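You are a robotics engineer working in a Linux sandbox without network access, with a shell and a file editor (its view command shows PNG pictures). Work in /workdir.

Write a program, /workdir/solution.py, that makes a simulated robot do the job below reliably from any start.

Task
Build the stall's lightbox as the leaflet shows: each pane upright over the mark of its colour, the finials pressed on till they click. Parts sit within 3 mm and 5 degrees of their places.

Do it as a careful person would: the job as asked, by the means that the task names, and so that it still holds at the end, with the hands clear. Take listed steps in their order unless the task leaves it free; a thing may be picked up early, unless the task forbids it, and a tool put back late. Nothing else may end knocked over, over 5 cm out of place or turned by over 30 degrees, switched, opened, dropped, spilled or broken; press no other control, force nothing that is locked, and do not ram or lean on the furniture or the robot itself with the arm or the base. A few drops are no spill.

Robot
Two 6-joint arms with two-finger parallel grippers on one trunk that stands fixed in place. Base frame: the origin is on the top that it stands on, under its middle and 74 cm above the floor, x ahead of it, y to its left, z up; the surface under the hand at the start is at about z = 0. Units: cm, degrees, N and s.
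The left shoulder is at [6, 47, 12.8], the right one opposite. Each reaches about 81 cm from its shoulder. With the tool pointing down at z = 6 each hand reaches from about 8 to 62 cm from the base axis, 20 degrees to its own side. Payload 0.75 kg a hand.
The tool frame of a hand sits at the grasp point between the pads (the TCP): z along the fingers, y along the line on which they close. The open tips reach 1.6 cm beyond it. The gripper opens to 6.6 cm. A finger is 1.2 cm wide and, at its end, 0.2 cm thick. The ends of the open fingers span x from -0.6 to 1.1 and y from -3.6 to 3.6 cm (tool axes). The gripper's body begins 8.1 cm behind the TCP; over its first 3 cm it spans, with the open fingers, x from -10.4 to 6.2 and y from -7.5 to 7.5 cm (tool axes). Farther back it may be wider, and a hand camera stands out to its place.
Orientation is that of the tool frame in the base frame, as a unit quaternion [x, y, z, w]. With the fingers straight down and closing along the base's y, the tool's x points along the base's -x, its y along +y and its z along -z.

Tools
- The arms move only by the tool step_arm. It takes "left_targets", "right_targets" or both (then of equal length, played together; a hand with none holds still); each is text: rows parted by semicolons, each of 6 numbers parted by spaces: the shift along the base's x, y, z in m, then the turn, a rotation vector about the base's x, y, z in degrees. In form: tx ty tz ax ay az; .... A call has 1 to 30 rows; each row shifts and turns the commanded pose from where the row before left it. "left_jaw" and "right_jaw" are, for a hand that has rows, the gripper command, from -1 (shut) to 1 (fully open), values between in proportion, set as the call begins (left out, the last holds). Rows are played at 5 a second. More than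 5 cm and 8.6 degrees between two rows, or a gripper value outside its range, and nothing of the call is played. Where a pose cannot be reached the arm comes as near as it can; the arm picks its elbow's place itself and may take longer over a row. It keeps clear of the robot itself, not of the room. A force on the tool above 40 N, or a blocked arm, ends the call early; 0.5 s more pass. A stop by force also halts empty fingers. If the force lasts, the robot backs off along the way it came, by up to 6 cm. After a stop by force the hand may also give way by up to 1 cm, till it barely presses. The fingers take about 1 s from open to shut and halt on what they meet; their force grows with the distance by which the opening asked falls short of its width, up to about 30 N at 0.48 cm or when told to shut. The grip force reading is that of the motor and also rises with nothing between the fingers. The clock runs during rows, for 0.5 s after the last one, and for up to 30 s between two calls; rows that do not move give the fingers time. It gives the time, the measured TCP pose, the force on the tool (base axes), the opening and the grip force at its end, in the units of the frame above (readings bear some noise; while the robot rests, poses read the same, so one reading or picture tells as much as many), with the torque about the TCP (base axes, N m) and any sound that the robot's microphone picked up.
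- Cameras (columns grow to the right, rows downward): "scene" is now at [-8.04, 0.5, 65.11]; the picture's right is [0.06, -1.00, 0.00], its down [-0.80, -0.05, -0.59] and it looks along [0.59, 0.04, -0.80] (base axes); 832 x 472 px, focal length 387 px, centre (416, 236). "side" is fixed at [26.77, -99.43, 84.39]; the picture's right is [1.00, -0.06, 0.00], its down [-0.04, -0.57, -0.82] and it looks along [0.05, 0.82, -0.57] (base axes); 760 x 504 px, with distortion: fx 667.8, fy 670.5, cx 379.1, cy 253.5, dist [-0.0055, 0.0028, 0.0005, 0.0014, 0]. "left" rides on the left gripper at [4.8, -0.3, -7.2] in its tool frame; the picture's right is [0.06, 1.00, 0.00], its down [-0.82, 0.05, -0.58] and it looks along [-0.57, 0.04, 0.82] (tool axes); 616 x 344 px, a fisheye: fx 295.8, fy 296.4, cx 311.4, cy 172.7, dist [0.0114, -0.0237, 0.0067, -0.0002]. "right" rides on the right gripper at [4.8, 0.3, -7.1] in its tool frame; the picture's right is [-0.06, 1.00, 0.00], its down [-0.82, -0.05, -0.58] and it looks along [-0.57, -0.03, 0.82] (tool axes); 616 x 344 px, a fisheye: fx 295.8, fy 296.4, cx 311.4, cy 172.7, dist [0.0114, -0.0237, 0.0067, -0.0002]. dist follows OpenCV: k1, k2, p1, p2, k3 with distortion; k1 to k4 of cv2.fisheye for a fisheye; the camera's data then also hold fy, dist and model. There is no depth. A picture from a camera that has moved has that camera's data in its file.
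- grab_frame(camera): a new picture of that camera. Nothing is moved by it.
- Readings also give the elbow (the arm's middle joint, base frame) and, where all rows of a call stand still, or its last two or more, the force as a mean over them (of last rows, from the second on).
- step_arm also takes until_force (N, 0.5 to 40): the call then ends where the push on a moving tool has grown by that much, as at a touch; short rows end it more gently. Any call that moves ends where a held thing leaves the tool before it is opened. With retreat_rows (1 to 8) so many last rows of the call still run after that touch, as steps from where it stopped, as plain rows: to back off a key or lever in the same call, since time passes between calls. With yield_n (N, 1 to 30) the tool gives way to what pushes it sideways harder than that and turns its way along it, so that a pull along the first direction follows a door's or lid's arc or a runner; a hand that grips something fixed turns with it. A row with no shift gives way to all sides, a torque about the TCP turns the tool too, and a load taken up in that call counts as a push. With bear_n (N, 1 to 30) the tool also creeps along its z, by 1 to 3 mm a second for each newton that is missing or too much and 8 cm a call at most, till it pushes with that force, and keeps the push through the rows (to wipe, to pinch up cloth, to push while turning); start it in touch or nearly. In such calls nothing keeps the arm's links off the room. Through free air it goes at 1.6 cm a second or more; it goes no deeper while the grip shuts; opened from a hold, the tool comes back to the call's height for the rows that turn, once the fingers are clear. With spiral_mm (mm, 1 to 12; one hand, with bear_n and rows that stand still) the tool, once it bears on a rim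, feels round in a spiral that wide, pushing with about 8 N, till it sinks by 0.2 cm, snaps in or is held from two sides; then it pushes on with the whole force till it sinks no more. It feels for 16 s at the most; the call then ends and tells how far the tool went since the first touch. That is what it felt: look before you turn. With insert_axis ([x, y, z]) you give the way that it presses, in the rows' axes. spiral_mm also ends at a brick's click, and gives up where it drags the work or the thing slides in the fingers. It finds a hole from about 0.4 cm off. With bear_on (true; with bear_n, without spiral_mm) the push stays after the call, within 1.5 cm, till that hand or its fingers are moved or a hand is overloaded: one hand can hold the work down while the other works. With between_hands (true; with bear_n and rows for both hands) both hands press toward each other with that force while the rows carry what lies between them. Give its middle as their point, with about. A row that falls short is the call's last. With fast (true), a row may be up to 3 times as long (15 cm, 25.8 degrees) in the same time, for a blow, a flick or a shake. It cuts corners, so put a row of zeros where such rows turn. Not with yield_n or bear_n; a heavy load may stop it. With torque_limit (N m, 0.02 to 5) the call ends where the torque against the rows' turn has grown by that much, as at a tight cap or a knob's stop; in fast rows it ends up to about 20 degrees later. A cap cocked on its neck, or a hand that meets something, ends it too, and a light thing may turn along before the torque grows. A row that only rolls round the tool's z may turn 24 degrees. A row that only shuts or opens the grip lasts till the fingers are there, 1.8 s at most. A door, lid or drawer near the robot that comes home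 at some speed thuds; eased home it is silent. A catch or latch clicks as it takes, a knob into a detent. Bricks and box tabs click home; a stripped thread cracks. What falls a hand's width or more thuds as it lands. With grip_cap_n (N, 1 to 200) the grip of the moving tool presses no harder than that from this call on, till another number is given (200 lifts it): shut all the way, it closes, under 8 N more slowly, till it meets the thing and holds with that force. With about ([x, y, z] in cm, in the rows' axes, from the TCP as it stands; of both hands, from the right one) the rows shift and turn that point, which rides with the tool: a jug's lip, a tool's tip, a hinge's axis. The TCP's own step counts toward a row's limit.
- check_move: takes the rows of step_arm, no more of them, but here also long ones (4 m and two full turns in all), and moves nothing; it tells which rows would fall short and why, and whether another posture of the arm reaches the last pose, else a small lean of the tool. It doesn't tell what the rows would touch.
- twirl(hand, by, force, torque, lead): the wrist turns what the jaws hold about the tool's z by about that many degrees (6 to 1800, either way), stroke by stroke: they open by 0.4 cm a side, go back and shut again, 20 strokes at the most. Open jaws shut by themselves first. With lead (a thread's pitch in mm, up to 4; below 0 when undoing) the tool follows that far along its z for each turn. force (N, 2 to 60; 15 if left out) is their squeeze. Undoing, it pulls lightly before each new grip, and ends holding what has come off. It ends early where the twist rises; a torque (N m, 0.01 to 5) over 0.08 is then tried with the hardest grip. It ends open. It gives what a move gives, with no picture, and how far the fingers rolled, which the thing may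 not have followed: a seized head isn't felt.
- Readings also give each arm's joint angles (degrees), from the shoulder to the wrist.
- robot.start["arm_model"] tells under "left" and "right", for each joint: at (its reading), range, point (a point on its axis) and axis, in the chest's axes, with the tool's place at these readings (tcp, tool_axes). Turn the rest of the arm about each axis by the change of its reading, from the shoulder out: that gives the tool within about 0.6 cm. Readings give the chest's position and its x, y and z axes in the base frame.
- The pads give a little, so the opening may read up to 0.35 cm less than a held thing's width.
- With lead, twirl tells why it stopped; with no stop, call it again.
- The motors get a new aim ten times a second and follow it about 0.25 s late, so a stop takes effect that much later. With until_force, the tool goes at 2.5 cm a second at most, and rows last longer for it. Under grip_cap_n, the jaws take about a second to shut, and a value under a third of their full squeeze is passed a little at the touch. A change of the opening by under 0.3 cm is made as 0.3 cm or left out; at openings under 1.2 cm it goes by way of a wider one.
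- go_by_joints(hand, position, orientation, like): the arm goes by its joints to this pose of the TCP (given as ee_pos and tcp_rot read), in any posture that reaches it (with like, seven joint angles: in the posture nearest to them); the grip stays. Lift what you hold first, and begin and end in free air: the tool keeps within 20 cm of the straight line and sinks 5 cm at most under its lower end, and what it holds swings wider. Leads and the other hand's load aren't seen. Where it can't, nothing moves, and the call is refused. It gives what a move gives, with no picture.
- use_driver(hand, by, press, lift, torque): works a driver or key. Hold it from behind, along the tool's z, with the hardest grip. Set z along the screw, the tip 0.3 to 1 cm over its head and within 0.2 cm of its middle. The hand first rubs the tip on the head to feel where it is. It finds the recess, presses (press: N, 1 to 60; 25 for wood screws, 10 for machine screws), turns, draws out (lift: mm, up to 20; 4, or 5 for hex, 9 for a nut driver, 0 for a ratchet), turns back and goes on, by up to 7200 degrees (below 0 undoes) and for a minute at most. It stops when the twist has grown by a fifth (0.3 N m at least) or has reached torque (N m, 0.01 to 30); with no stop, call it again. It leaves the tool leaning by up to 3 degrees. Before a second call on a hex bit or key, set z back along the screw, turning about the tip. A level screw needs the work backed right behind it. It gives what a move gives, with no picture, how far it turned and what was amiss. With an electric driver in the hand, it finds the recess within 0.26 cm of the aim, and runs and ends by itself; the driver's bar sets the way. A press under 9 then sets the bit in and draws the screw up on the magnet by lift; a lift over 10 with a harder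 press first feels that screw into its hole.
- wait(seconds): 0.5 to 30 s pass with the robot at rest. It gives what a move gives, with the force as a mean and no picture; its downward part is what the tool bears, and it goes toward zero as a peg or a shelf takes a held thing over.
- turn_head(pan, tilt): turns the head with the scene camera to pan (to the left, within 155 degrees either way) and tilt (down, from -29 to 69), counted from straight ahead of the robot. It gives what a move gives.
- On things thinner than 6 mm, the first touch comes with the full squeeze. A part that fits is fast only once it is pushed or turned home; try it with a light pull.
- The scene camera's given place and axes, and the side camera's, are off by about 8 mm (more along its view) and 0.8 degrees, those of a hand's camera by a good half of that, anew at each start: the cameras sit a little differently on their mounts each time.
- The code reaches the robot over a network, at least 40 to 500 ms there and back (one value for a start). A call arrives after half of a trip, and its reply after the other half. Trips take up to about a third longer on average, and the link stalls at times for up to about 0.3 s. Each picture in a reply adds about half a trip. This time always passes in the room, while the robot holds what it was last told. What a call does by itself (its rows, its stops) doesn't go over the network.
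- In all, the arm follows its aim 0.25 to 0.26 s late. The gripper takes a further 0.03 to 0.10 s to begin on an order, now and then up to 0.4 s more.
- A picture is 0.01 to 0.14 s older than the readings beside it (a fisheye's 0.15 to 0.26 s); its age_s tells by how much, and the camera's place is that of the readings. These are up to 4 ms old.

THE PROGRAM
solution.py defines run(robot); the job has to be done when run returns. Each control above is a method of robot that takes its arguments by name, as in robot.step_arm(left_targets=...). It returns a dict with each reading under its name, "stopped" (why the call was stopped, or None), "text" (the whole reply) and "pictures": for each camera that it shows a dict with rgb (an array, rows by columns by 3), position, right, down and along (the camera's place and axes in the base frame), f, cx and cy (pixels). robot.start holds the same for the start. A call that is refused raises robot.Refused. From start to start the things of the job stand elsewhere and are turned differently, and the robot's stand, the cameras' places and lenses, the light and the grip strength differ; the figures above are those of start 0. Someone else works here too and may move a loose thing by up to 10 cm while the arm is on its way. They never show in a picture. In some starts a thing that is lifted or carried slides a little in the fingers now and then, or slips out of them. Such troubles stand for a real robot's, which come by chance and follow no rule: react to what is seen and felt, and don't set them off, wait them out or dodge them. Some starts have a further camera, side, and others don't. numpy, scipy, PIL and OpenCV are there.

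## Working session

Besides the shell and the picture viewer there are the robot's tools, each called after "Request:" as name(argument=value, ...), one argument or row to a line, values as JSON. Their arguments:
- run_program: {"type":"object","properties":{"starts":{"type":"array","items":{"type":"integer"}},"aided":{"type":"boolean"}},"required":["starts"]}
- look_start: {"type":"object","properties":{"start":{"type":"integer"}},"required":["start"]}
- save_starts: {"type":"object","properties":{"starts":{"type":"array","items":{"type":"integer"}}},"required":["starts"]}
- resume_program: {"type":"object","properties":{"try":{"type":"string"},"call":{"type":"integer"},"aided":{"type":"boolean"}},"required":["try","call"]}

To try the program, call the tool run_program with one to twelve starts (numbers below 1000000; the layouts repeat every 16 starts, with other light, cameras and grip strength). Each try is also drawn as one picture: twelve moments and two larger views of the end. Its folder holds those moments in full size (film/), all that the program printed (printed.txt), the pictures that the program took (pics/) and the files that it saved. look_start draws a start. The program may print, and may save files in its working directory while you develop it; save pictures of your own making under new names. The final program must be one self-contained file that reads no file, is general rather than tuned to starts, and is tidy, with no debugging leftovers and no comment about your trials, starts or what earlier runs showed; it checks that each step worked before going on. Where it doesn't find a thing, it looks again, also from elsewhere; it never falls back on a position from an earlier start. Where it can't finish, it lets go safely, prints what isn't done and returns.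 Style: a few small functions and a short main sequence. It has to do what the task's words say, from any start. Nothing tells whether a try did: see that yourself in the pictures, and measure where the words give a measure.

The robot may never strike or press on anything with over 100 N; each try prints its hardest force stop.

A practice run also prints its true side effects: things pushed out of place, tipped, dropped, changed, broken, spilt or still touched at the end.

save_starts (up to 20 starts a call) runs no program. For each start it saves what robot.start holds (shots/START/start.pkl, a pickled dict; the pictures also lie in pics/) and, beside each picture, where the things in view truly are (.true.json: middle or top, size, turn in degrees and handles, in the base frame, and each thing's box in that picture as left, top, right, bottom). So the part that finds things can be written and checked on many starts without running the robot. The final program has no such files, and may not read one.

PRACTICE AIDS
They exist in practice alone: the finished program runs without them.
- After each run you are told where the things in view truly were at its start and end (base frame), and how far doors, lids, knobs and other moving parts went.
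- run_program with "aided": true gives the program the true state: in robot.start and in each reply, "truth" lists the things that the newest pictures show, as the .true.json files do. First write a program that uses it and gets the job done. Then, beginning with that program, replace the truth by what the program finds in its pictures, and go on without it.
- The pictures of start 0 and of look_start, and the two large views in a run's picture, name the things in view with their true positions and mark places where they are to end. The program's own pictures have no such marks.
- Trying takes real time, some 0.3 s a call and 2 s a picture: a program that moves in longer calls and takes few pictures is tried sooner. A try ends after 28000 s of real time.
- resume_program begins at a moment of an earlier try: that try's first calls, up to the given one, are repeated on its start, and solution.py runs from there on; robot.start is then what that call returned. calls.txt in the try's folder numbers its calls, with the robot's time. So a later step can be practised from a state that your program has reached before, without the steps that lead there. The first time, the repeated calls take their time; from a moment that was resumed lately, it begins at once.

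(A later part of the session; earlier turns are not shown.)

```bash
cd /workdir; cat src/a_geom.py src/b_arm.py
```

```text
"""Builds the stall lightbox: candle, posts, panes, roof, finials.

Units are cm and degrees. Poses are 4x4 matrices in the plinth's frame: its origin is on the
table under the plinth's middle, its axes run along the plinth's sides. The plinth also serves
as the target on which both arms and their cameras are calibrated.
"""
import collections
import copy
import functools
import itertools

import cv2
import numpy as np
from scipy.ndimage import gaussian_filter1d
from scipy.optimize import least_squares
from scipy.spatial.distance import cdist
from scipy.spatial.transform import Rotation

X, Y, Z = np.eye(3)
inv, norm = np.linalg.inv, np.linalg.norm


class Trouble(Exception):
    """A step did not work out."""


# ---------------------------------------------------------------- geometry

def shift(x=0.0, y=0.0, z=0.0):
    T = np.eye(4)
    T[:3, 3] = x, y, z
    return T


def turn(axis, degrees):
    """Turn about axis 0, 1 or 2; an array of angles gives an array of poses."""
    a = np.radians(degrees)
    T = np.zeros(np.shape(a) + (4, 4)) + np.eye(4)
    i, j = (axis + 1) % 3, (axis + 2) % 3
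    T[..., i, i] = T[..., j, j] = np.cos(a)
    T[..., j, i], T[..., i, j] = np.sin(a), -np.sin(a)
    return T


def nudge(v):
    """Pose from a shift and a rotation vector in degrees."""
    T = shift(*v[:3])
    T[:3, :3] = cv2.Rodrigues(np.radians(np.array(v[3:6], float)))[0]
    return T


def unnudge(T):
    return np.r_[T[:3, 3], Rotation.from_matrix(T[:3, :3]).as_rotvec(degrees=True)]


def gap_between(A, B):
    """Shift and turn, in the outer axes, that take pose A to pose B."""
    return np.r_[B[:3, 3] - A[:3, 3], unnudge(B @ inv(A))[3:]]


def moved(T, v):
    """Pose T shifted, and turned about its own origin, in the outer axes."""
    return shift(*T[:3, 3]) @ nudge(v) @ shift(*-T[:3, 3]) @ T


def apply(T, points):
    return np.asarray(points, float) @ T[:3, :3].T + T[:3, 3]


def unit(v):
    return v / (norm(v, axis=-1, keepdims=True) + 1e-12)


def angle(a, b):
    return np.degrees(np.arccos(np.clip(unit(a) @ unit(b), -1, 1)))


def heading(v):
    return np.degrees(np.arctan2(v[1], v[0]))


def box_distance(points, boxes):
    """Distances of points (..., 3) from boxes, each a pose and three half sizes: (..., boxes)."""
    T = np.array([b[0] for b in boxes])
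    local = (points @ np.hstack(T[:, :3, :3])).reshape(points.shape[:-1] + (-1, 3))
    out = np.abs(local - np.einsum('bi,bij->bj', T[:, :3, 3], T[:, :3, :3])) - [b[1] for b in boxes]
    return norm(np.maximum(out, 0), axis=-1) + np.minimum(out.max(-1), 0)


DOWN = turn(1, 180)


# ---------------------------------------------------------------- the arms

SIDES = {'left': 1, 'right': -1}
SHOULDER = (6.0, 47.0, 12.8)
CRANK, UPPER_ARM, FOREARM, HAND = 5.955, 30.0, 30.0, 20.0
JOINT_RANGE = np.array([[-100, 120], [-70, 66], [22, 165], [-165, 165], [16, 121], [-168, 168]])
# By how many degrees each joint lags behind its aim.
FRICTION = np.array([0.33, 0.68, 0.45, 0.2, 0.12, 0.28])
OPEN, PAD = 6.6, 0.35
# Spheres (x, y, z, radius) in the tool frame: rail, motor and wrist, camera, bracket.
HAND_BALLS = np.array([[x, y, -9.9, 1.9] for x in (-1.3, 1.3) for y in (-5.7, -3, 0, 3, 5.7)]
                      + [[0, 0, z, 3.8] for z in (-13, -16.5, -20)]
                      + [[5.2, 0, -8.2, 1.7], [3.6, 0, -10.5, 1.5], [-4.5, 0, -12.5, 2.4]]
                      + [[-7.9, y, z, 2.6] for y in (-0.8, 0.8) for z in (-10.7, -12.6)])
# The same for one finger, with y counted from its pad.
FINGER_BALLS = np.array([[0, 0.15, 1.1, 0.5], [0, 0.3, 0.3, 0.6], [0.3, 0.5, -0.8, 0.7], [-0.3, 0.5, -0.8, 0.7],
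                         [0.6, 0.8, -2.2, 0.9], [-0.6, 0.8, -2.2, 0.9], [1.1, 1.2, -4, 1.2],
                         [-1.1, 1.2, -4, 1.2], [1.3, 1.6, -6.4, 1.7], [-1.3, 1.6, -6.4, 1.7]]) + [PAD, 0, 0, 0]
# How far joint zeros, the camera's mount and the arm's foot may be off.
CALIBRATION_SPREAD = np.r_[1.2, 1, 1, 2.5, 1.5, 1.5, [0.5] * 3, [0.5] * 3, 0.8, 0.8, 0.2, 0.3, 0.3, 1]


def links(side, q):
    """Poses of the shoulder, the elbow and the tool in the base frame, for one or many postures."""
    q = np.moveaxis(np.asarray(q, float), -1, 0)
    shoulder = shift(SHOULDER[0], side * SHOULDER[1], SHOULDER[2]) @ turn(2, -side * q[0]) @ turn(1, q[1])
    elbow = shoulder @ shift(CRANK, 0, UPPER_ARM) @ turn(1, q[2])
    wrist = elbow @ shift(z=FOREARM) @ turn(2, -side * q[3]) @ turn(1, q[4]) @ turn(2, -side * q[5])
    return shoulder, elbow, wrist @ shift(z=HAND)


def joints(side, T):
    """The elbow-up postures for tool poses in the base frame; NaN where they are out of reach."""
    w = T[..., :3, 3] - HAND * T[..., :3, 2] - np.multiply(SHOULDER, (1, side, 1))
    x, y, z = np.moveaxis(w, -1, 0)
    upper, kink = np.hypot(CRANK, UPPER_ARM), np.arctan2(CRANK, UPPER_ARM)
    cos = (x * x + y * y + z * z - upper ** 2 - FOREARM ** 2) / (2 * upper * FOREARM)
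    bend = np.arccos(np.where(np.abs(cos) <= 1, cos, np.nan))
    swing = np.arctan2(y, x)
    lean = np.arctan2(np.hypot(x, y), z) - np.arctan2(FOREARM * np.sin(bend), upper + FOREARM * cos)
    W = turn(1, -np.degrees(lean + bend)) @ turn(2, -np.degrees(swing)) @ T
    return np.degrees(np.stack([-side * swing, lean - kink, bend + kink, -side * np.arctan2(W[..., 1, 2], W[..., 0, 2]),
                                np.arccos(np.clip(W[..., 2, 2], -1, 1)),
                                -side * np.arctan2(W[..., 2, 1], -W[..., 2, 0])], -1))


def slack(q):
    """Degrees left to the nearest joint limit; negative where a posture is not allowed."""
    return np.nan_to_num(np.minimum(q - JOINT_RANGE[:, 0], JOINT_RANGE[:, 1] - q).min(-1), nan=-99)


def read_pose(reply, name):
    T = shift(*reply[name + '_ee_pos'])
    T[:3, :3] = Rotation.from_quat(reply[name + '_tcp_rot']).as_matrix()
    return T


def camera_pose(picture):
    T = shift(*picture['position'])
    T[:3, :3] = Rotation.from_matrix(np.column_stack([picture[k] for k in ('right', 'down', 'along')])).as_matrix()
    return T


class Arm:
    """One arm: its calibrated kinematics, its commanded and measured joints, and what it holds."""

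    def __init__(self, robot, name):
        self.robot, self.name, self.side = robot, name, SIDES[name]
        self.read(robot.start)
        self.aim, self.bias, self.partner = self.q, np.zeros(6), None
        self.base = np.eye(4)
        self.nominal_mount = inv(read_pose(robot.start, name)) @ camera_pose(robot.start['pictures'][name])
        self.error = np.zeros(18)
        self.sightings, self.finger_sightings = [], []
        self.held, self.grip = None, None

    def read(self, reply):
        told = np.array(reply[self.name + '_joint angles'])[[0, 1, 3, 4, 5, 6]]
        fine = joints(self.side, read_pose(reply, self.name))
        self.q = fine if np.abs(fine - told).max() < 1 else told
        self.gap = reply[self.name + '_finger_gap']
        self.force = np.array(reply[self.name + '_force'])
        self.text = reply['text']

    def foot(self, error=None):
        return nudge((self.error if error is None else error)[12:]) @ self.base

    def mount(self, error=None):
        return self.nominal_mount @ nudge((self.error if error is None else error)[6:12])

    def tool(self, q=None, error=None):
        q, error = self.q if q is None else q, self.error if error is None else error
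        return self.foot(error) @ links(self.side, q + error[:6])[2]

    def posture(self, T):
        return joints(self.side, inv(self.foot()) @ T) - self.error[:6]

    def load_pose(self):
        return self.tool() @ self.grip

    def balls(self, q, gap=None, load=None):
        """Centres (postures, n, 3) and radii (n) of spheres that cover the arm and a load."""
        finger = FINGER_BALLS + [0, (self.gap if gap is None else gap) / 2, 0, 0]
        hand = np.vstack([finger, finger * [1, -1, 1, 1], HAND_BALLS] + ([] if load is None else [load]))
        sets = (np.array([[1.5, 0, z, 4.5] for z in (10, 17, 24, 30)]),
                np.array([[0, 0, z, 3.8] for z in (0, 5, 10, 15, 20, 25)]), hand)
        poses = links(self.side, np.atleast_2d(q) + self.error[:6])
        centres = [np.einsum('kij,nj->kni', (self.foot() @ T)[:, :3], np.c_[b[:, :3], np.ones(len(b))])
                   for T, b in zip(poses, sets)]
        return np.concatenate(centres, 1), np.vstack(sets)[:, 3]

    def play(self, postures, opening=None, **options):
        """Sends postures as rows, one after the other."""
        if (slack(np.array(postures)) < -3).any():
            raise Trouble('a pose is out of the %s arm\'s reach' % self.name)
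        poses = links(self.side, np.vstack([self.aim, postures]))[2]
        rows = [' '.join('%.7f' % v for v in gap_between(a, b) / [100, 100, 100, 1, 1, 1])
                for a, b in zip(poses, poses[1:])]
        if opening is not None:
            options[self.name + '_jaw'] = float(np.clip(2 * opening / OPEN - 1, -1, 1))
        for i in range(0, len(rows), 30):
            reply = self.robot.step_arm(**{self.name + '_targets': '; '.join(rows[i:i + 30])}, **options)
            self.read(reply)
            self.partner.read(reply)
            if reply['stopped'] or 'out of reach' in reply['text']:
                self.aim = self.q
                raise Trouble('the %s arm was stopped: %s' % (self.name, reply['stopped']))
        self.aim = np.array(postures[-1], float)

    def follow(self, corners, speed=1.0, **options):
        """Moves through postures along straight lines in joint space, easing in and out."""
        corners = np.vstack([self.aim, corners])
        dense = np.vstack([np.linspace(a, b, 40, endpoint=False) for a, b in zip(corners, corners[1:])] + [corners[-1]])
        T = links(self.side, dense)[2]
        turned = np.degrees(norm(np.diff(T[:, :3, :3], axis=0), axis=(1, 2))) / np.sqrt(2)
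        cost = np.max([norm(np.diff(T[:, :3, 3], axis=0), axis=1) / 3.5, turned / 6.4,
                       np.abs(np.diff(dense, axis=0)).max(1) / 9], axis=0)
        way = np.r_[0, np.cumsum(cost + 1e-9)] / speed
        steps = np.r_[0.5, np.ones(max(0, int(np.ceil(way[-1] - 1)))), 0.5]
        marks = np.cumsum(steps) / steps.sum() * way[-1]
        self.play(np.column_stack([np.interp(marks, way, column) for column in dense.T]), **options)
        self.bias = self.aim - self.q - 0.7 * FRICTION * np.clip((corners[-1] - corners[-2]) / 2, -1, 1)

    def creep(self, T, learn=0.6, push=0.0, **options):
        """Moves the tool along a straight line, leading each joint by its friction.

        In free air, `learn` is the share of the miss at the end that corrects later moves.
        """
        start = self.tool()
        v = gap_between(start, T)
        rows = int(np.ceil(max(2, norm(v[:3]) / 0.8 + 1.5, norm(v[3:]) / 3)))
        shares = np.linspace(0, 1, rows + 1)
        path = self.posture(np.array([moved(start, v * s) for s in shares + 0.3 * shares * (1 - shares)]))
        way = np.clip(np.diff(path, axis=0) * rows / 0.12, -1, 1)
        self.play(path[1:] + self.bias + FRICTION * way + push, **options)
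        self.bias = self.bias + learn * np.clip(path[-1] - self.q, -1, 1)

    def settle(self, T, held=np.eye(4), within=0.07):
        """Creeps till the tool, or a point that rides with it, stands over its goal."""
        for _ in range(4):
            self.creep(T)
            miss = gap_between(self.tool() @ held, T @ held)
            if norm(miss[:3] * [1, 1, 0.5]) < within:
                return

    def jaws(self, opening):
        self.play([self.aim] * int(2 + abs(opening - self.gap)), opening)
```

```bash
cd /workdir; cat src/c_parts.py src/d_vision.py
```

```text
# ---------------------------------------------------------------- the kit

BOARD_TOP, PLINTH_TOP = 0.8, 3.9
BOARD_HALF, PLINTH_HALF, PITCH = (16.0, 40.0), 7.4, 5.45
TENON, POST_BODY, PIN, ROOF_PLATE = 1.6, 12.6, 1.9, 0.5
PANE_SIZE = (0.4, 10.0, 12.5)
EAVES = PLINTH_TOP + POST_BODY


def block(x, y, z0, z1, at=(0, 0)):
    """A box with half sizes x and y that reaches from z0 to z1."""
    return shift(at[0], at[1], (z0 + z1) / 2), np.array([x, y, (z1 - z0) / 2])


# A part's origin is the middle of its foot, with z up when it is in place.
BLOCKS = {
    'candle': [block(1.8, 1.8, 0, 4.6), block(0.5, 0.5, 4.6, 6.7)],
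    'post': [block(0.9, 0.9, TENON, TENON + POST_BODY), block(0.57, 0.57, 0, TENON),
             block(0.3, 0.3, TENON + POST_BODY, TENON + POST_BODY + PIN)],
    'pane': [block(PANE_SIZE[0] / 2, PANE_SIZE[1] / 2, 0, PANE_SIZE[2])],
    'roof': [block(7.5, 7.5, 0, ROOF_PLATE), block(3.8, 3.8, ROOF_PLATE, 2.0), block(2.2, 2.2, 2.0, 3.2), block(1, 1, 3.2, 5.4)],
    'finial': [block(0.8, 0.8, 0, 2.6)],
}


def cuboid(box):
    return apply(box[0], np.array(list(itertools.product((-1, 1), repeat=3))) * box[1])


def lathe(*profile):
    """Vertices of a round solid from pairs of radius and height."""
    return np.vstack([(turn(2, np.arange(20) * 18.0) @ [r, 0, z, 1])[:, :3] for r, z in profile])


# The convex solids whose outlines are looked for, with their paint.
SOLIDS = {
    'candle': [(lathe((1.9, 0), (1.9, 4.6)), 'wax'), (lathe((0.25, 4.9), (0.5, 5.5), (0.1, 6.7)), 'brass')],
    'post': [(cuboid(BLOCKS['post'][0]), 'wood'), (cuboid(BLOCKS['post'][1]), 'wood'),
             (lathe((0.33, 14.2), (0.33, 15.75), (0.17, 16.1)), 'brass')],
    'pane': [(cuboid(BLOCKS['pane'][0]), None)],
    'roof': [(cuboid(BLOCKS['roof'][0]), 'red'), (lathe((1, 3.2), (1, 5.2), (0.8, 5.4)), 'brass')],
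    'finial': [(lathe((0.85, 0), (0.85, 1.7), (0.6, 2.2), (0.15, 2.6)), 'brass')],
}


class Part:
    def __init__(self, kind, pose, colour=None):
        self.kind, self.pose, self.colour, self.placed = kind, pose, colour, False
        self.spread = np.r_[0.5, 0.5, 0.1, 1, 1, 3]

    def edges(self, view):
        boxes = self.boxes()
        return [(*silhouette(view, self.pose, vertices), paint or self.colour, boxes[:k] + boxes[k + 1:])
                for k, (vertices, paint) in enumerate(SOLIDS[self.kind])]

    def __str__(self):
        return '%s %s' % (self.colour, self.kind) if self.kind == 'pane' else self.kind

    def boxes(self):
        return [(self.pose @ T, half) for T, half in BLOCKS[self.kind]]

    def balls(self, grip):
        """Spheres that cover the part, in the frame of a tool that holds it with that grip."""
        rows = []
        for T, half in BLOCKS[self.kind]:
            r = np.clip(half.min(), 0.7, 1.8)
            axes = [np.linspace(-1, 1, int(np.ceil(h / r / 1.2))) * (h - r) if h > 1.2 * r else [0] for h in half]
            rows += [np.r_[apply(grip @ T, p), r] for p in itertools.product(*axes)]
        return np.array(rows)


FLOOR = [block(100, 150, -10, 0), block(*BOARD_HALF, 0, BOARD_TOP)]
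FURNITURE = [block(7.8, 7.8, 0, PLINTH_TOP),
             (shift(17, 0, 0) @ turn(1, 32) @ shift(3, 0, 16), np.array([3, 24, 16])),
             block(5, 150, 0, 120, (40, 0)), block(13, 11, 0, 9, (-2, -54))]
MAST = shift(0, 0, 0) @ turn(1, -9) @ shift(z=35), np.array([4, 4, 35])
QUARTERS = turn(2, np.arange(4) * 90.0)
CORNERS = QUARTERS @ shift(-PITCH, -PITCH, PLINTH_TOP - TENON)


# ---------------------------------------------------------------- seeing

# How far a colour may stray from a paint, and the paint's shades from shadow to gloss, relative to white.
PAINTS = {
    'red': (0.24, [(0.42, 0.05, 0.05), (0.82, 0.17, 0.15), (0.82, 0.48, 0.44)]),
    'brass': (0.2, [(0.3, 0.19, 0.04), (0.8, 0.57, 0.12), (1.1, 0.98, 0.45)]),
    'wax': (0.2, [(0.66, 0.62, 0.52), (1.14, 1.12, 1.06)]),
    'wood': (0.12, [(0.06, 0.025, 0.015), (0.2, 0.09, 0.05), (0.42, 0.25, 0.17)]),
    'black': (0.15, [(0, 0, 0), (0.25, 0.25, 0.25)]),
    'pink': (0.15, [(0.5, 0.3, 0.38), (0.95, 0.62, 0.75), (1.09, 0.87, 0.95)]),
    'yellow': (0.18, [(0.58, 0.53, 0.23), (0.95, 0.88, 0.47), (1.1, 1.06, 0.72)]),
    'orange': (0.18, [(0.58, 0.36, 0.09), (0.97, 0.7, 0.24), (1.12, 0.92, 0.44)]),
    'green': (0.2, [(0.26, 0.4, 0.15), (0.55, 0.76, 0.33), (0.86, 1.03, 0.64)]),
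}


@functools.cache
def paint_table(paint):
    tolerance, shades = PAINTS[paint]
    colours = np.indices((64, 64, 64)).reshape(3, -1).T / 50
    shades = np.linspace(shades[:-1], shades[1:], 12).reshape(-1, 3)
    dim = np.eye(3) - 0.4 / 3
    stray = cdist(colours @ dim, shades @ dim).min(1)
    return np.float32(np.clip(1.15 - stray / tolerance, 0, 1)).reshape(64, 64, 64)


def likeness(rgb, paint):
    """How well white-balanced colours match a paint, from 0 to 1."""
    cell = np.clip(rgb * 50 + 0.5, 0, 63).astype(int)
    return paint_table(paint)[cell[..., 0], cell[..., 1], cell[..., 2]]


class View:
    """A white-balanced picture with the pose of its camera."""

    def __init__(self, picture, pose, spread, arm=None):
        rgb = np.float32(picture['rgb'])
        few = rgb[::4, ::4].reshape(-1, 3)
        self.rgb = rgb / np.median(few[few.min(1) >= np.percentile(few.min(1), 84)], axis=0)
        self.pose, self.spread, self.arm = pose, np.array(spread, float), arm
        self.focal = np.array([picture['f'], picture.get('fy', picture['f'])])
        self.centre = np.array([picture['cx'], picture['cy']])
        self.bend = np.r_[picture['dist'][3::-1], 1] if picture.get('model') == 'fisheye' else None
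        self.balls, self.fingers = np.zeros((0, 4)), np.zeros(rgb.shape[:2], np.uint8)

    def cover_fingers(self, mount, gap):
        """Marks where the camera's own fingers are in the picture."""
        corners = np.vstack([FINGERTIP, FINGER_REST]) + [0, gap / 2, 0]
        rim = np.linspace(corners, np.roll(corners, -1, axis=0), 5, axis=1).reshape(-1, 3)
        self.fingers = np.zeros_like(self.fingers)
        for mirror in (1, -1):
            polygon = [np.int32(self.pixels(apply(self.pose @ inv(mount), rim * [1, mirror, 1])))]
            cv2.polylines(cv2.fillPoly(self.fingers, polygon, 1), polygon, True, 1, 7)

    @property
    def eye(self):
        return self.pose[:3, 3]

    def pixels(self, points):
        v = (points - self.eye) @ self.pose[:3, :3]
        if self.bend is None:
            return v[..., :2] / np.maximum(v[..., 2:], 1e-3) * self.focal + self.centre
        t = np.arctan2(norm(v[..., :2], axis=-1), v[..., 2])
        return unit(v[..., :2]) * (t * np.polyval(self.bend, np.minimum(t * t, 2)))[..., None] * self.focal + self.centre

    def rays(self, pixels):
        w = (np.asarray(pixels, float) - self.centre) / self.focal
        r = norm(w, axis=-1, keepdims=True)
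        t = np.arctan(r) if self.bend is None else r
        for _ in range(0 if self.bend is None else 5):
            t = r / np.polyval(self.bend, t * t)
        return np.concatenate([unit(w) * np.sin(t), np.cos(t)], -1) @ self.pose[:3, :3].T

    def on_level(self, pixels, z):
        rays = self.rays(pixels)
        return self.eye + rays * (z - self.eye[2]) / np.minimum(rays[..., 2:], -1e-3)

    def colours(self, pixels):
        flat = np.float32(pixels).reshape(-1, 2)
        flat = np.pad(flat, ((0, -len(flat) % 1000 + 1000), (0, 0))).reshape(-1, 1000, 2)
        found = cv2.remap(self.rgb, flat, None, cv2.INTER_LINEAR, borderMode=cv2.BORDER_REPLICATE)
        return found.reshape(-1, 3)[:pixels.size // 2].reshape(pixels.shape[:-1] + (3,))

    def frames(self, pixels, margin=6):
        inside = (pixels > margin) & (pixels < np.array(self.rgb.shape[1::-1]) - margin)
        return inside.all(-1) & ((self.bend is None) | (norm(pixels - self.centre, axis=-1) < 300))

    def shows(self, points, boxes=()):
        """Which points are in the picture and not behind an arm or a box."""
        pixels = self.pixels(points)
        column, row = np.clip(pixels, 0, np.array(self.fingers.shape[::-1]) - 1).astype(int).T
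        return self.frames(pixels) & (self.fingers[row, column] == 0) & ~hidden(self.eye, points, self.balls, boxes)


def hidden(eye, points, balls, boxes):
    """Which points lie behind a sphere or a box, as seen from the eye."""
    rays, ranges = unit(points - eye), norm(points - eye, axis=1)[:, None]
    to_ball = balls[:, :3] - eye
    along = rays @ to_ball.T
    behind = ((along > 0) & (along < ranges + 0.3) & ((to_ball ** 2).sum(1) - along ** 2 < balls[:, 3] ** 2)).any(1)
    if not boxes:
        return behind
    T, half = np.array([b[0] for b in boxes]), np.array([b[1] for b in boxes]) - 0.04
    local = np.einsum('bi,bij->bj', eye - T[:, :3, 3], T[:, :3, :3])
    slope = 1 / ((rays @ np.hstack(T[:, :3, :3])).reshape(len(points), -1, 3) + 1e-9)
    near, far = (-half - local) * slope, (half - local) * slope
    enter, leave = np.minimum(near, far).max(2), np.maximum(near, far).min(2)
    return behind | ((enter < leave) & (enter > 0) & (enter < ranges - 0.1)).any(1)


def along_edges(view, pose, starts, ends, spacing=4.0):
    """Points about `spacing` pixels apart on edges, and the edges' directions there."""
    lengths = norm(view.pixels(apply(pose, ends)) - view.pixels(apply(pose, starts)), axis=1)
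    reach = np.r_[0, np.cumsum(np.minimum(lengths, 400))]
    marks = np.arange(spacing / 2, reach[-1], spacing)
    i = np.searchsorted(reach, marks) - 1
    share = (marks - reach[i]) / (reach[i + 1] - reach[i])
    keep = (lengths[i] < 12) | (np.minimum(share, 1 - share) * lengths[i] > 2)
    return (starts[i] + share[:, None] * (ends - starts)[i])[keep], unit(ends - starts)[i][keep]


def silhouette(view, pose, vertices):
    """Edges round a convex solid as the camera sees it, with the solid on their right in the picture."""
    v = apply(inv(view.pose) @ pose, vertices)
    ahead = unit(unit(v).mean(0))
    right = unit(np.cross(Y, ahead))
    flat = np.c_[v @ right, v @ np.cross(ahead, right)] / (v @ ahead)[:, None]
    hull = cv2.convexHull(np.float32(flat * 1000), returnPoints=False)[:, 0]
    return vertices[hull], vertices[np.roll(hull, -1)]


def normals_in(view, points, directions):
    """Pixels of edge points, and the normals there that point away from the edge's right."""
    pixels = view.pixels(points)
    tangents = unit(view.pixels(points + 0.02 * directions) - pixels)
    return pixels, tangents[:, ::-1] * [1, -1]


def outline(view, thing, others=()):
    """The thing's visible edges: (points in its own frame, directions, paint on their right) each."""
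    found = []
    for starts, ends, paint, boxes in thing.edges(view):
        points, directions = along_edges(view, thing.pose, starts, ends)
        if len(points):
            seen = view.shows(apply(thing.pose, points), boxes + [b for o in others if o is not thing for b in o.boxes()])
            if seen.any():
                found.append((points[seen], directions[seen], paint))
    return found


def trace(view, thing, others, reach):
    """Finds the thing's edges within `reach` pixels: points, pixels found, normals, and how many were sought."""
    found, sought = [(np.zeros((0, 3)), np.zeros((0, 2)), np.zeros((0, 2)))], 0
    steps = np.arange(-reach - 3, reach + 3.01, 0.5)
    for points, directions, paint in outline(view, thing, others):
        pixels, normals = normals_in(view, apply(thing.pose, points), directions @ thing.pose[:3, :3].T)
        line = pixels[:, None] + steps[:, None] * normals[:, None]
        profile = np.mean([view.colours(line + d * normals[:, None, ::-1] * [1, -1]) for d in (-1.3, 0, 1.3)], axis=0)
        # The lens blurs linear light, so an edge lies where that changes fastest.
        sharp, slope = (norm(gaussian_filter1d(p, 1.6, axis=1, order=1), axis=2) for p in (profile ** 2.2, profile))
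        match = likeness(profile, paint)
        before, at, after = sharp[:, 4:-6], sharp[:, 5:-5], sharp[:, 6:-4]
        step = np.maximum(match[:, :-10], match[:, 1:-9]) - np.minimum(match[:, 8:-2], match[:, 10:])
        score = (at >= before) * (at > after) * step * np.minimum(slope[:, 5:-5] / 0.03, 1)
        rows, best = np.arange(len(points)), (score * (1 - 0.4 * (steps[5:-5] / reach) ** 2)).argmax(1)
        a, b, c = before[rows, best], at[rows, best], after[rows, best]
        offset = steps[5 + best] + 0.25 * (a - c) / np.minimum(a - 2 * b + c, -1e-9)
        good = score[rows, best] > 0.25
        found.append((points[good], (pixels + offset[:, None] * normals)[good], normals[good]))
        sought += len(points)
    return [np.vstack(column) for column in zip(*found)] + [sought]


def adjust(views, things, others=(), reaches=(6, 3, 2)):
    """Moves cameras and things, within their spreads, till the things' edges fit the pictures.

    Each gets `doubt`, the covariance of its pose; each thing also `fit`, the share of its edge
    points that lie on an edge in the pictures, and `support`, their number.
    """
    items = list(views) + list(things)
    begin = [item.pose for item in items]
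    prior = [inv(np.diag(i.spread ** 2) if np.ndim(i.spread) == 1 else i.spread) for i in items]
    slots = {id(item): slice(6 * k, 6 * k + 6) for k, item in enumerate(items)}
    for reach in reaches:
        traced = [(v, t, *trace(v, t, list(things) + list(others), reach)) for v in views for t in things]
        for _ in range(3):
            H, g = np.zeros((6 * len(items),) * 2), np.zeros(6 * len(items))
            for item, start, weight in zip(items, begin, prior):
                s = slots[id(item)]
                H[s, s], g[s] = weight, weight @ gap_between(item.pose, start)
            hits = {id(t): np.zeros(2) for t in things}
            for view, thing, points, targets, normals, sought in traced:
                P = apply(thing.pose, points)
                at = view.pixels(P + np.vstack([np.zeros(3), np.eye(3) * 0.01])[:, None])
                miss = ((targets - at[0]) * normals).sum(1)
                slope = ((at[1:] - at[0]) * normals).sum(2).T / 0.01
                J = np.zeros((len(P), len(g)))
                for item, sign in ((thing, 1), (view, -1)):
                    J[:, slots[id(item)]] = sign * np.c_[slope, np.radians(np.cross(P - item.pose[:3, 3], slope))]
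                weight = 2.5 / (1 + len(P) / 80) / (1 + (miss / (0.3 * reach)) ** 2)
                # An outline may also look evenly swollen or shrunk by a fraction of a pixel.
                swell, firmness = J.T @ weight, weight.sum() + 10
                H += J.T @ (J * weight[:, None]) - np.outer(swell, swell) / firmness
                g += J.T @ (miss * weight) - swell * (miss @ weight) / firmness
                hits[id(thing)] += (np.abs(miss) < 1.3).sum(), sought
            step = np.linalg.solve(H, g)
            for item in items:
                item.pose = moved(item.pose, step[slots[id(item)]])
    covariance = inv(H)
    for item in items:
        item.doubt = covariance[slots[id(item)], slots[id(item)]]
    for thing in things:
        thing.support, thing.fit = hits[id(thing)][0], hits[id(thing)][0] / max(1, hits[id(thing)][1])


def contrast(view, thing, others, offsets, depth=3.0):
    """For each shift of the thing, how much more its paint shows inside its edges than outside."""
    total, count = np.zeros(len(offsets)), 1e-9
    for points, directions, paint in outline(view, thing, others):
        P = apply(thing.pose, points[::2])
        normals = normals_in(view, P, directions[::2] @ thing.pose[:3, :3].T)[1]
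        pixels = view.pixels(P + offsets[:, None])
        inside, outside = (likeness(view.colours(pixels + d * normals), paint) for d in (-depth, depth))
        total, count = total + (inside - outside).sum(1), count + len(P)
    return total / count


def grid(step, *extents):
    """Shifts a step apart, up to these extents along x, y and z."""
    return np.array(list(itertools.product(*[np.arange(-int(e / step), int(e / step) + 1) * step for e in extents])))


def square(half_x, half_y, z, T=np.eye(4), inward=True):
    """Edges of a level rectangle; seen from above, its inside (or else its outside) is on their right."""
    corners = apply(T, [[half_x, half_y, z], [half_x, -half_y, z], [-half_x, -half_y, z], [-half_x, half_y, z]])
    corners = corners if inward else corners[::-1]
    return corners, np.roll(corners, -1, axis=0)


class Plinth:
    """The plinth as a target: the edges of its colour marks, its sockets and its far corners."""
    pose, spread = np.eye(4), np.full(6, 1e-4)

    def boxes(self):
        return [block(PLINTH_HALF, PLINTH_HALF, 0, PLINTH_TOP)]

    def edges(self, view):
        pieces = []
        for Q in turn(2, np.arange(4) * 90.0):
            far = apply(inv(self.pose @ Q), view.eye)[0] < 5
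            starts, ends = square(0.545, 3.57, PLINTH_TOP, Q @ shift(6.59), False)
            pieces += [(starts[[0, 1, 3]], ends[[0, 1, 3]]) if far else (starts, ends),
                       square(0.66, 0.66, PLINTH_TOP, Q @ shift(PITCH, PITCH), False)]
            if far:
                rim = apply(Q, [[PLINTH_HALF, y, PLINTH_TOP] for y in (PLINTH_HALF, 4, -4, -PLINTH_HALF)])
                pieces.append((rim[::2], rim[1::2]))
        return [(*map(np.vstack, zip(*pieces)), 'red', [])]


# The outline of a fingertip as its own camera sees it, in the tool frame, with y counted from the pad.
FINGERTIP = np.array([[1.32, 0.81, -0.31], [0.89, 0.0, 1.71], [-0.1, -0.04, 1.63], [-0.86, 0.12, -1.01]])
FINGER_REST = np.array([[-2.6, 0.3, -7], [-1, 7, -7.5], [3.6, 7, -5], [2.8, 3.4, -2.4], [1.9, 1.8, -2.3]])


class Fingertips:
    spread = np.r_[[0.8] * 3, [0.5] * 3]

    def __init__(self, pose, gap):
        self.pose, self.gap = pose, gap

    def boxes(self):
        return []

    def edges(self, view):
        line = FINGERTIP + [0, self.gap / 2, 0]
        other = line[::-1] * [1, -1, 1]
        return [(np.vstack([line[1:], other[1:]]), np.vstack([line[:-1], other[:-1]]), 'black', [])]


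def pose_miss(predicted, seen, doubt):
    return np.linalg.solve(np.linalg.cholesky(doubt), gap_between(predicted, seen))


def calibrate(arm):
    """Fits the arm's joint zeros, camera mount and foot to all that its camera has seen."""
    play = np.diag(np.r_[[0.1] * 3, [0.25] * 3] ** 2)

    def misses(error):
        mount = arm.mount(error)
        cameras = arm.tool(np.array([q for q, _, _ in arm.sightings]), error) @ mount
        return np.concatenate([error / CALIBRATION_SPREAD]
                              + [pose_miss(T, seen, doubt + play) for T, (_, seen, doubt) in zip(cameras, arm.sightings)]
                              + [pose_miss(inv(mount), seen, doubt + play / 25) for seen, doubt in arm.finger_sightings])

    arm.error = least_squares(misses, arm.error, loss='soft_l1', f_scale=2, max_nfev=25).x
```

```bash
cd /workdir; cat src/e_bench.py src/f_survey.py src/g_plan.py
```

```text
# ---------------------------------------------------------------- the workbench

MARGIN = 2.5


class Bench:
    """Both arms and all that is known of the things round them."""

    def __init__(self, robot):
        self.robot = robot
        self.arms = [Arm(robot, name) for name in SIDES]
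        self.arms[0].partner, self.arms[1].partner = self.arms[::-1]
        self.plinth, self.parts, self.posts = Plinth(), [], {}
        self.head = np.eye(4)
        self.random = np.random.default_rng(0)

    def sync(self):
        for arm in self.arms:
            if arm.held:
                arm.held.pose = arm.load_pose()

    def body(self, arm, q=None):
        """The arm's spheres as rows of x, y, z and radius."""
        centres, radii = arm.balls(arm.q if q is None else q)
        return np.c_[centres.reshape(-1, 3), np.tile(radii, len(centres))]

    def obstacles(self, *but):
        self.sync()
        return FLOOR + FURNITURE + [(self.arms[0].base @ MAST[0], MAST[1])] + [b for p in self.parts if p not in but for b in p.boxes()]

    def room(self, arm, postures, boxes, gap=None, load=None, balls=None, margin=0.0):
        """For each posture, the distance from the arm and its load to the nearest box or sphere.

        The margin swells all of the arm but its fingers.
        """
        centres, radii = arm.balls(postures, gap, load)
        radii = radii + margin * (radii >= 1.5)
        free = box_distance(centres, boxes).min(2)
        if balls is not None:
            free = np.minimum(free, (cdist(centres.reshape(-1, 3), balls[:, :3]) - balls[:, 3] - 1.5).min(1).reshape(free.shape))
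        return (free - radii).min(1)

    def route(self, arm, goal):
        """Corners of a way from the arm's aim to a posture that keeps clear of everything, or None."""
        boxes, balls = self.obstacles(arm.held), self.body(arm.partner)
        load = arm.held.balls(arm.grip) if arm.held else None
        ends = np.array([arm.aim, goal])
        at_ends, tips = self.room(arm, ends, boxes, load=load, balls=balls), arm.tool(ends)[:, :3, 3]

        def free(a, b):
            way = np.linspace(a, b, int((np.abs(b - a) * [1, 1, 1, 0.4, 0.4, 0.25]).sum() / 3) + 3)
            for part in (way[len(way) // 2::5], way):
                near_end = at_ends - 0.3 + 0.2 * cdist(arm.tool(part)[:, :3, 3], tips)
                if (self.room(arm, part, boxes, load=load, balls=balls) < np.minimum(near_end.min(1), MARGIN)).any():
                    return False
            return True

        def length(way):
            return (np.abs(np.diff(way, axis=0)) * [1, 1, 1, 0.6, 0.6, 0.6]).max(1).sum()

        if free(*ends):
            return [goal]
        trees = [[ends[:1]], [ends[1:]]]
        for attempt in range(500):
            own, far = trees[attempt % 2], trees[1 - attempt % 2]
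            way = own[self.random.integers(len(own)) // 2]
            toward = way[-1] + self.random.uniform(0, 0.7) * (far[0][0] - way[-1]) * self.random.uniform(0, 1, 6)
            via = toward + self.random.normal([0, -5, 0, 0, 0, 0], [7, 9, 12, 10, 12, 10]) * self.random.uniform(0.4, 2)
            via = np.clip(via, *JOINT_RANGE.T)
            if free(way[-1], via):
                own.append(np.vstack([way, via]))
                for back in sorted(far, key=lambda w: length(np.vstack([w, via])))[:3]:
                    if free(via, back[-1]):
                        whole = list(np.vstack([own[-1], back[::-1]])[::1 - 2 * (attempt % 2)])
                        for k in range(len(whole) - 2, 0, -1):
                            if free(whole[k - 1], whole[k + 1]):
                                del whole[k]
                        return whole[1:]
        return None

    def make_way(self, arm, postures):
        """Parks the other arm if it stands near any of these postures."""
        load = arm.held.balls(arm.grip) if arm.held else None
        if self.room(arm, postures, [block(1, 1, -99, -98)], OPEN, load, self.body(arm.partner)).min() < 2:
            self.park(arm.partner)

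    def travel(self, arm, goal, **options):
        way = self.route(arm, goal)
        if way is None and not arm.partner.held and not self.parked(arm.partner):
            self.park(arm.partner)
            way = self.route(arm, goal)
        if way is None:
            raise Trouble('no free way for the %s arm' % arm.name)
        arm.follow(way, **options)

    def rest_posture(self, arm):
        return joints(arm.side, shift(30, 47 * arm.side, 28) @ DOWN)

    def parked(self, arm):
        return np.abs(arm.aim - self.rest_posture(arm)).max() < 2

    def park(self, arm):
        if not self.parked(arm):
            way = self.route(arm, self.rest_posture(arm))
            if way is None:
                raise Trouble('the %s arm cannot get clear' % arm.name)
            arm.follow(way, opening=None if arm.held else OPEN)

    def look(self, arm):
        """A picture of the arm's camera."""
        self.sync()
        picture = self.robot.grab_frame(camera=arm.name)['pictures'][arm.name]
        view = View(picture, arm.tool() @ arm.mount(), np.r_[[0.25] * 3, [0.6] * 3], arm)
        view.balls = self.body(arm.partner)
        view.cover_fingers(arm.mount(), arm.gap)
        return view

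    def overview(self):
        """A picture of the scene camera, its pose fitted to the plinth once that is known."""
        picture = self.robot.grab_frame(camera='scene')['pictures']['scene']
        view = View(picture, self.head @ camera_pose(picture), np.r_[0.8, 0.8, 0.8, 0.8, 0.8, 0.8])
        view.balls = np.vstack([self.body(arm) for arm in self.arms])
        return view

    def viewpoints(self, arm, target, distances, elevations, aside=10):
        """Postures in which the arm's camera looks at a point and the arm is clear of things."""
        stands = np.array([turn(0, -90 - e) @ shift(z=-d) @ turn(2, roll) @ turn(0, -aside)
                           for e in elevations for d in distances for roll in range(0, 360, 45)])
        cameras = shift(*target) @ turn(2, np.arange(0, 360, 12.0))[:, None] @ stands
        q = arm.posture(cameras.reshape(-1, 4, 4) @ inv(arm.mount()))
        q = q[slack(q) > 4]
        return q[self.room(arm, q, self.obstacles(), OPEN) > 2] if len(q) else q


# ---------------------------------------------------------------- finding things

def patches(view, paint, z, step=0.25, extent=(30, 60)):
    """Connected patches of a paint, as seen on level z: an array of x and y for each, largest first."""
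    cells = grid(step, *extent, 0) + [0, 0, z]
    pixels = view.pixels(cells)
    mask = (likeness(view.colours(pixels), paint) > 0.5) & view.frames(pixels, 2)
    count, labels = cv2.connectedComponents(np.uint8(mask).reshape(2 * int(extent[0] / step) + 1, -1))
    return sorted((cells[labels.ravel() == k, :2] for k in range(1, count)), key=len, reverse=True)


def square_pose(patch):
    """Pose of the smallest rectangle round a patch, turned by at most 45 degrees."""
    centre, _, yaw = cv2.minAreaRect(np.float32(patch))
    return shift(*centre) @ turn(2, (yaw + 45) % 90 - 45)


def find_plinth(bench):
    """Sets the plinth's frame from a scene picture."""
    view = bench.overview()
    view.pose, view.spread = shift(-35) @ view.pose, np.full(6, 1e-4)
    candidates = []
    for patch in patches(view, 'red', PLINTH_TOP)[:5]:
        plinth = Plinth()
        plinth.pose, plinth.spread = square_pose(patch), np.r_[2, 2, 0.01, 0.01, 0.01, 5]
        offsets = grid(0.3, 2, 2, 0)
        plinth.pose = shift(*offsets[contrast(view, plinth, [], offsets, 1.2).argmax()]) @ plinth.pose
        adjust([view], [plinth], reaches=(3, 2))
        candidates.append(plinth)
    best = max(candidates, key=lambda p: p.support, default=None)
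    if best is None or best.fit < 0.4:
        raise Trouble('the plinth is not in view')
    bench.head = inv(best.pose) @ shift(-35)
    for arm in bench.arms:
        arm.base = bench.head


def sight_plinth(bench, view):
    """Keeps a camera pose that was fitted to the plinth, for the calibration of its arm."""
    if bench.plinth.support > 60 and bench.plinth.fit > 0.6:
        view.arm.sightings.append((view.arm.q, view.pose, view.doubt))
        calibrate(view.arm)
        return True
    return False


def sight_fingers(arm, view):
    own = copy.copy(view)
    own.pose, own.spread, own.balls, own.fingers = np.eye(4), np.full(6, 1e-4), np.zeros((0, 4)), 0 * view.fingers
    tips = Fingertips(inv(arm.nominal_mount), arm.gap)
    offsets = grid(0.2, 1.0, 1.0, 2.0)
    tips.pose = shift(*offsets[contrast(own, tips, [], offsets, 5).argmax()]) @ tips.pose
    adjust([own], [tips], reaches=(8, 4, 2))
    if tips.fit > 0.7:
        arm.finger_sightings = [(tips.pose, tips.doubt)]


def calibrate_on_plinth(bench, arm):
    """Shows the plinth to the arm's camera from postures that differ widely."""
    options = bench.viewpoints(arm, (0, 0, PLINTH_TOP), (24, 30), (45, 60, 75), 14)
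    options = options[(bench.room(arm, options, bench.obstacles(), balls=bench.body(arm.partner)) > 5)
                      & (arm.tool(options)[:, 2, 3] > 17)]
    been = [arm.aim]
    for _ in range(8):
        apart = cdist(options * [2, 1, 1, 1, 1, 1], np.array(been) * [2, 1, 1, 1, 1, 1])
        been.append(options[(np.minimum(apart.min(1), 70) - 0.3 * apart[:, -1]).argmax() if been[1:] else apart.argmin()])
        bench.travel(arm, been[-1])
        view = bench.look(arm)
        view.spread = np.r_[1, 1, 1, 3, 3, 3]
        offsets = grid(0.3, 3, 3, 0)
        view.pose = shift(*-offsets[contrast(view, bench.plinth, [], offsets, 4).argmax()]) @ view.pose
        adjust([view], [bench.plinth], reaches=(8, 5, 3, 2))
        sight_fingers(arm, view)
        sight_plinth(bench, view)
        if len(arm.sightings) >= 4 and arm.finger_sightings:
            return
    raise Trouble('the %s camera could not be calibrated' % arm.name)


# ---------------------------------------------------------------- choosing a hand and a grasp

def grasps(points, azimuths, steepest, depth, cost):
    """Tool poses in a part's frame that pinch it at these points, and what each costs."""
    rows = list(itertools.product(points, azimuths, range(-steepest, steepest + 1, 10)))
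    return (np.array([shift(*p) @ turn(2, a) @ turn(1, t) @ DOWN @ shift(-PAD, 0, -depth) for p, a, t in rows]),
            np.array([cost(p, abs(t)) for p, _, t in rows]))


ROUND = range(0, 360, 15)
GRASPS = {
    'candle': grasps([(0, 0, 3)], ROUND, 70, 0.3, lambda p, t: t / 40),
    'post': grasps([(0, 0, z) for z in (7, 9, 11, 13)], range(0, 360, 90), 70, 0.3, lambda p, t: p[2] / 8 + t / 80),
    'pane': grasps([(0, y, 11.3) for y in (-2.5, 0, 2.5)], (90, 270), 80, 0.2, lambda p, t: abs(p[1]) / 5 + t / 40),
    'roof': grasps([(0, 0, 4.4)], ROUND, 40, 0.6, lambda p, t: t / 20),
    'finial': grasps([(0, 0, 1.2)], (0, 180), 90, 1.1, lambda p, t: abs(t - 60) / 40),
}
# For each kind: the opening to reach for it, its width, and the turns that leave it the same.
OPENING = {'candle': 6.4, 'post': 3.4, 'pane': 2.2, 'roof': 4.6, 'finial': 3.2}
WIDTH = {'candle': 3.8, 'post': 1.8, 'pane': 0.4, 'roof': 2.0, 'finial': 1.7}
SYMMETRY = {'candle': ROUND, 'post': (0,), 'pane': (0, 180), 'roof': range(0, 360, 90), 'finial': ROUND}
BACK, LIFT, HOVER, LET_GO = shift(z=-6), shift(z=3.5), 1.5, 1.4

# A place for a part: `entry` is how far over it the part first meets what takes it, and
# `corners` are the posts that it goes onto or between.
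Place = collections.namedtuple('Place', 'kind colour pose entry corners')
# `early` is how far over the goal a pane is let go, to slide down its grooves.
Plan = collections.namedtuple('Plan', 'cost arm part grasp place goal early')


def rate(bench, arm, part, stations, gaps):
    """The cost of each row of tool poses that one arm is to pass through; infinite where it cannot."""
    q = arm.posture(stations)
    spare = slack(q).min(1)
    good = (spare > 2.5) & (np.abs(np.diff(q, axis=1)).max((1, 2)) < 45)
    cost = np.full(len(q), np.inf)
    if good.any():
        boxes = bench.obstacles(part)[len(FLOOR):]
        room, floor = (np.min([bench.room(arm, q[good, k], some, gap, margin=0.6) for k, gap in enumerate(gaps)], axis=0)
                       for some in (boxes, FLOOR))
        cost[good] = np.where((room > 0) & (floor > -0.1), 1 / (np.abs(room) + 0.4) + 4 / spare[good], np.inf)
    return cost


def rate_picks(bench, arm, part, at):
    return rate(bench, arm, part, np.stack([at @ BACK, at, LIFT @ at], 1), (OPEN, OPENING[part.kind], WIDTH[part.kind]))


def rate_placings(bench, arm, part, at, entry):
    width = WIDTH[part.kind]
    return rate(bench, arm, part, np.stack([shift(z=entry + HOVER) @ at, shift(z=entry / 2) @ at, at, at @ BACK], 1),
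                (width, width, width + LET_GO, width + LET_GO))


def good_grasps(bench, arm, part):
    """The grasps with which the arm can pick up the part, and their costs."""
    grasp, cost = GRASPS[part.kind]
    hand = np.einsum('kij,nj->kni', grasp[:, :3], np.c_[HAND_BALLS[:, :3], np.ones(len(HAND_BALLS))])
    clear = (box_distance(hand, BLOCKS[part.kind]).min(2) - HAND_BALLS[:, 3]).min(1) > 0.5
    cost = np.where(clear, cost + rate_picks(bench, arm, part, part.pose @ grasp), np.inf)
    best = np.argsort(cost)[:min(120, np.isfinite(cost).sum())]
    return grasp[best], cost[best]


def plans(bench, parts, places):
    """Ways to take one of these parts to one of these places, the best first."""
    found = []
    for arm, part in itertools.product(bench.arms, parts):
        grasp, cost = good_grasps(bench, arm, part)
        for place in places if len(cost) else ():
            for spin, early in itertools.product(SYMMETRY[part.kind], (0, 1, 2, 3) if place.entry > 5 else (0,)):
                goal = place.pose @ turn(2, spin) if place.entry else place.pose
                total = cost + early / 2 + rate_placings(bench, arm, part, shift(z=early) @ goal @ grasp, place.entry - early)
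                found += [Plan(c, arm, part, G, place, goal, early) for G, c in zip(grasp, total) if np.isfinite(c)]
                if not place.entry:
                    break
    return sorted(found, key=lambda plan: plan.cost)
```

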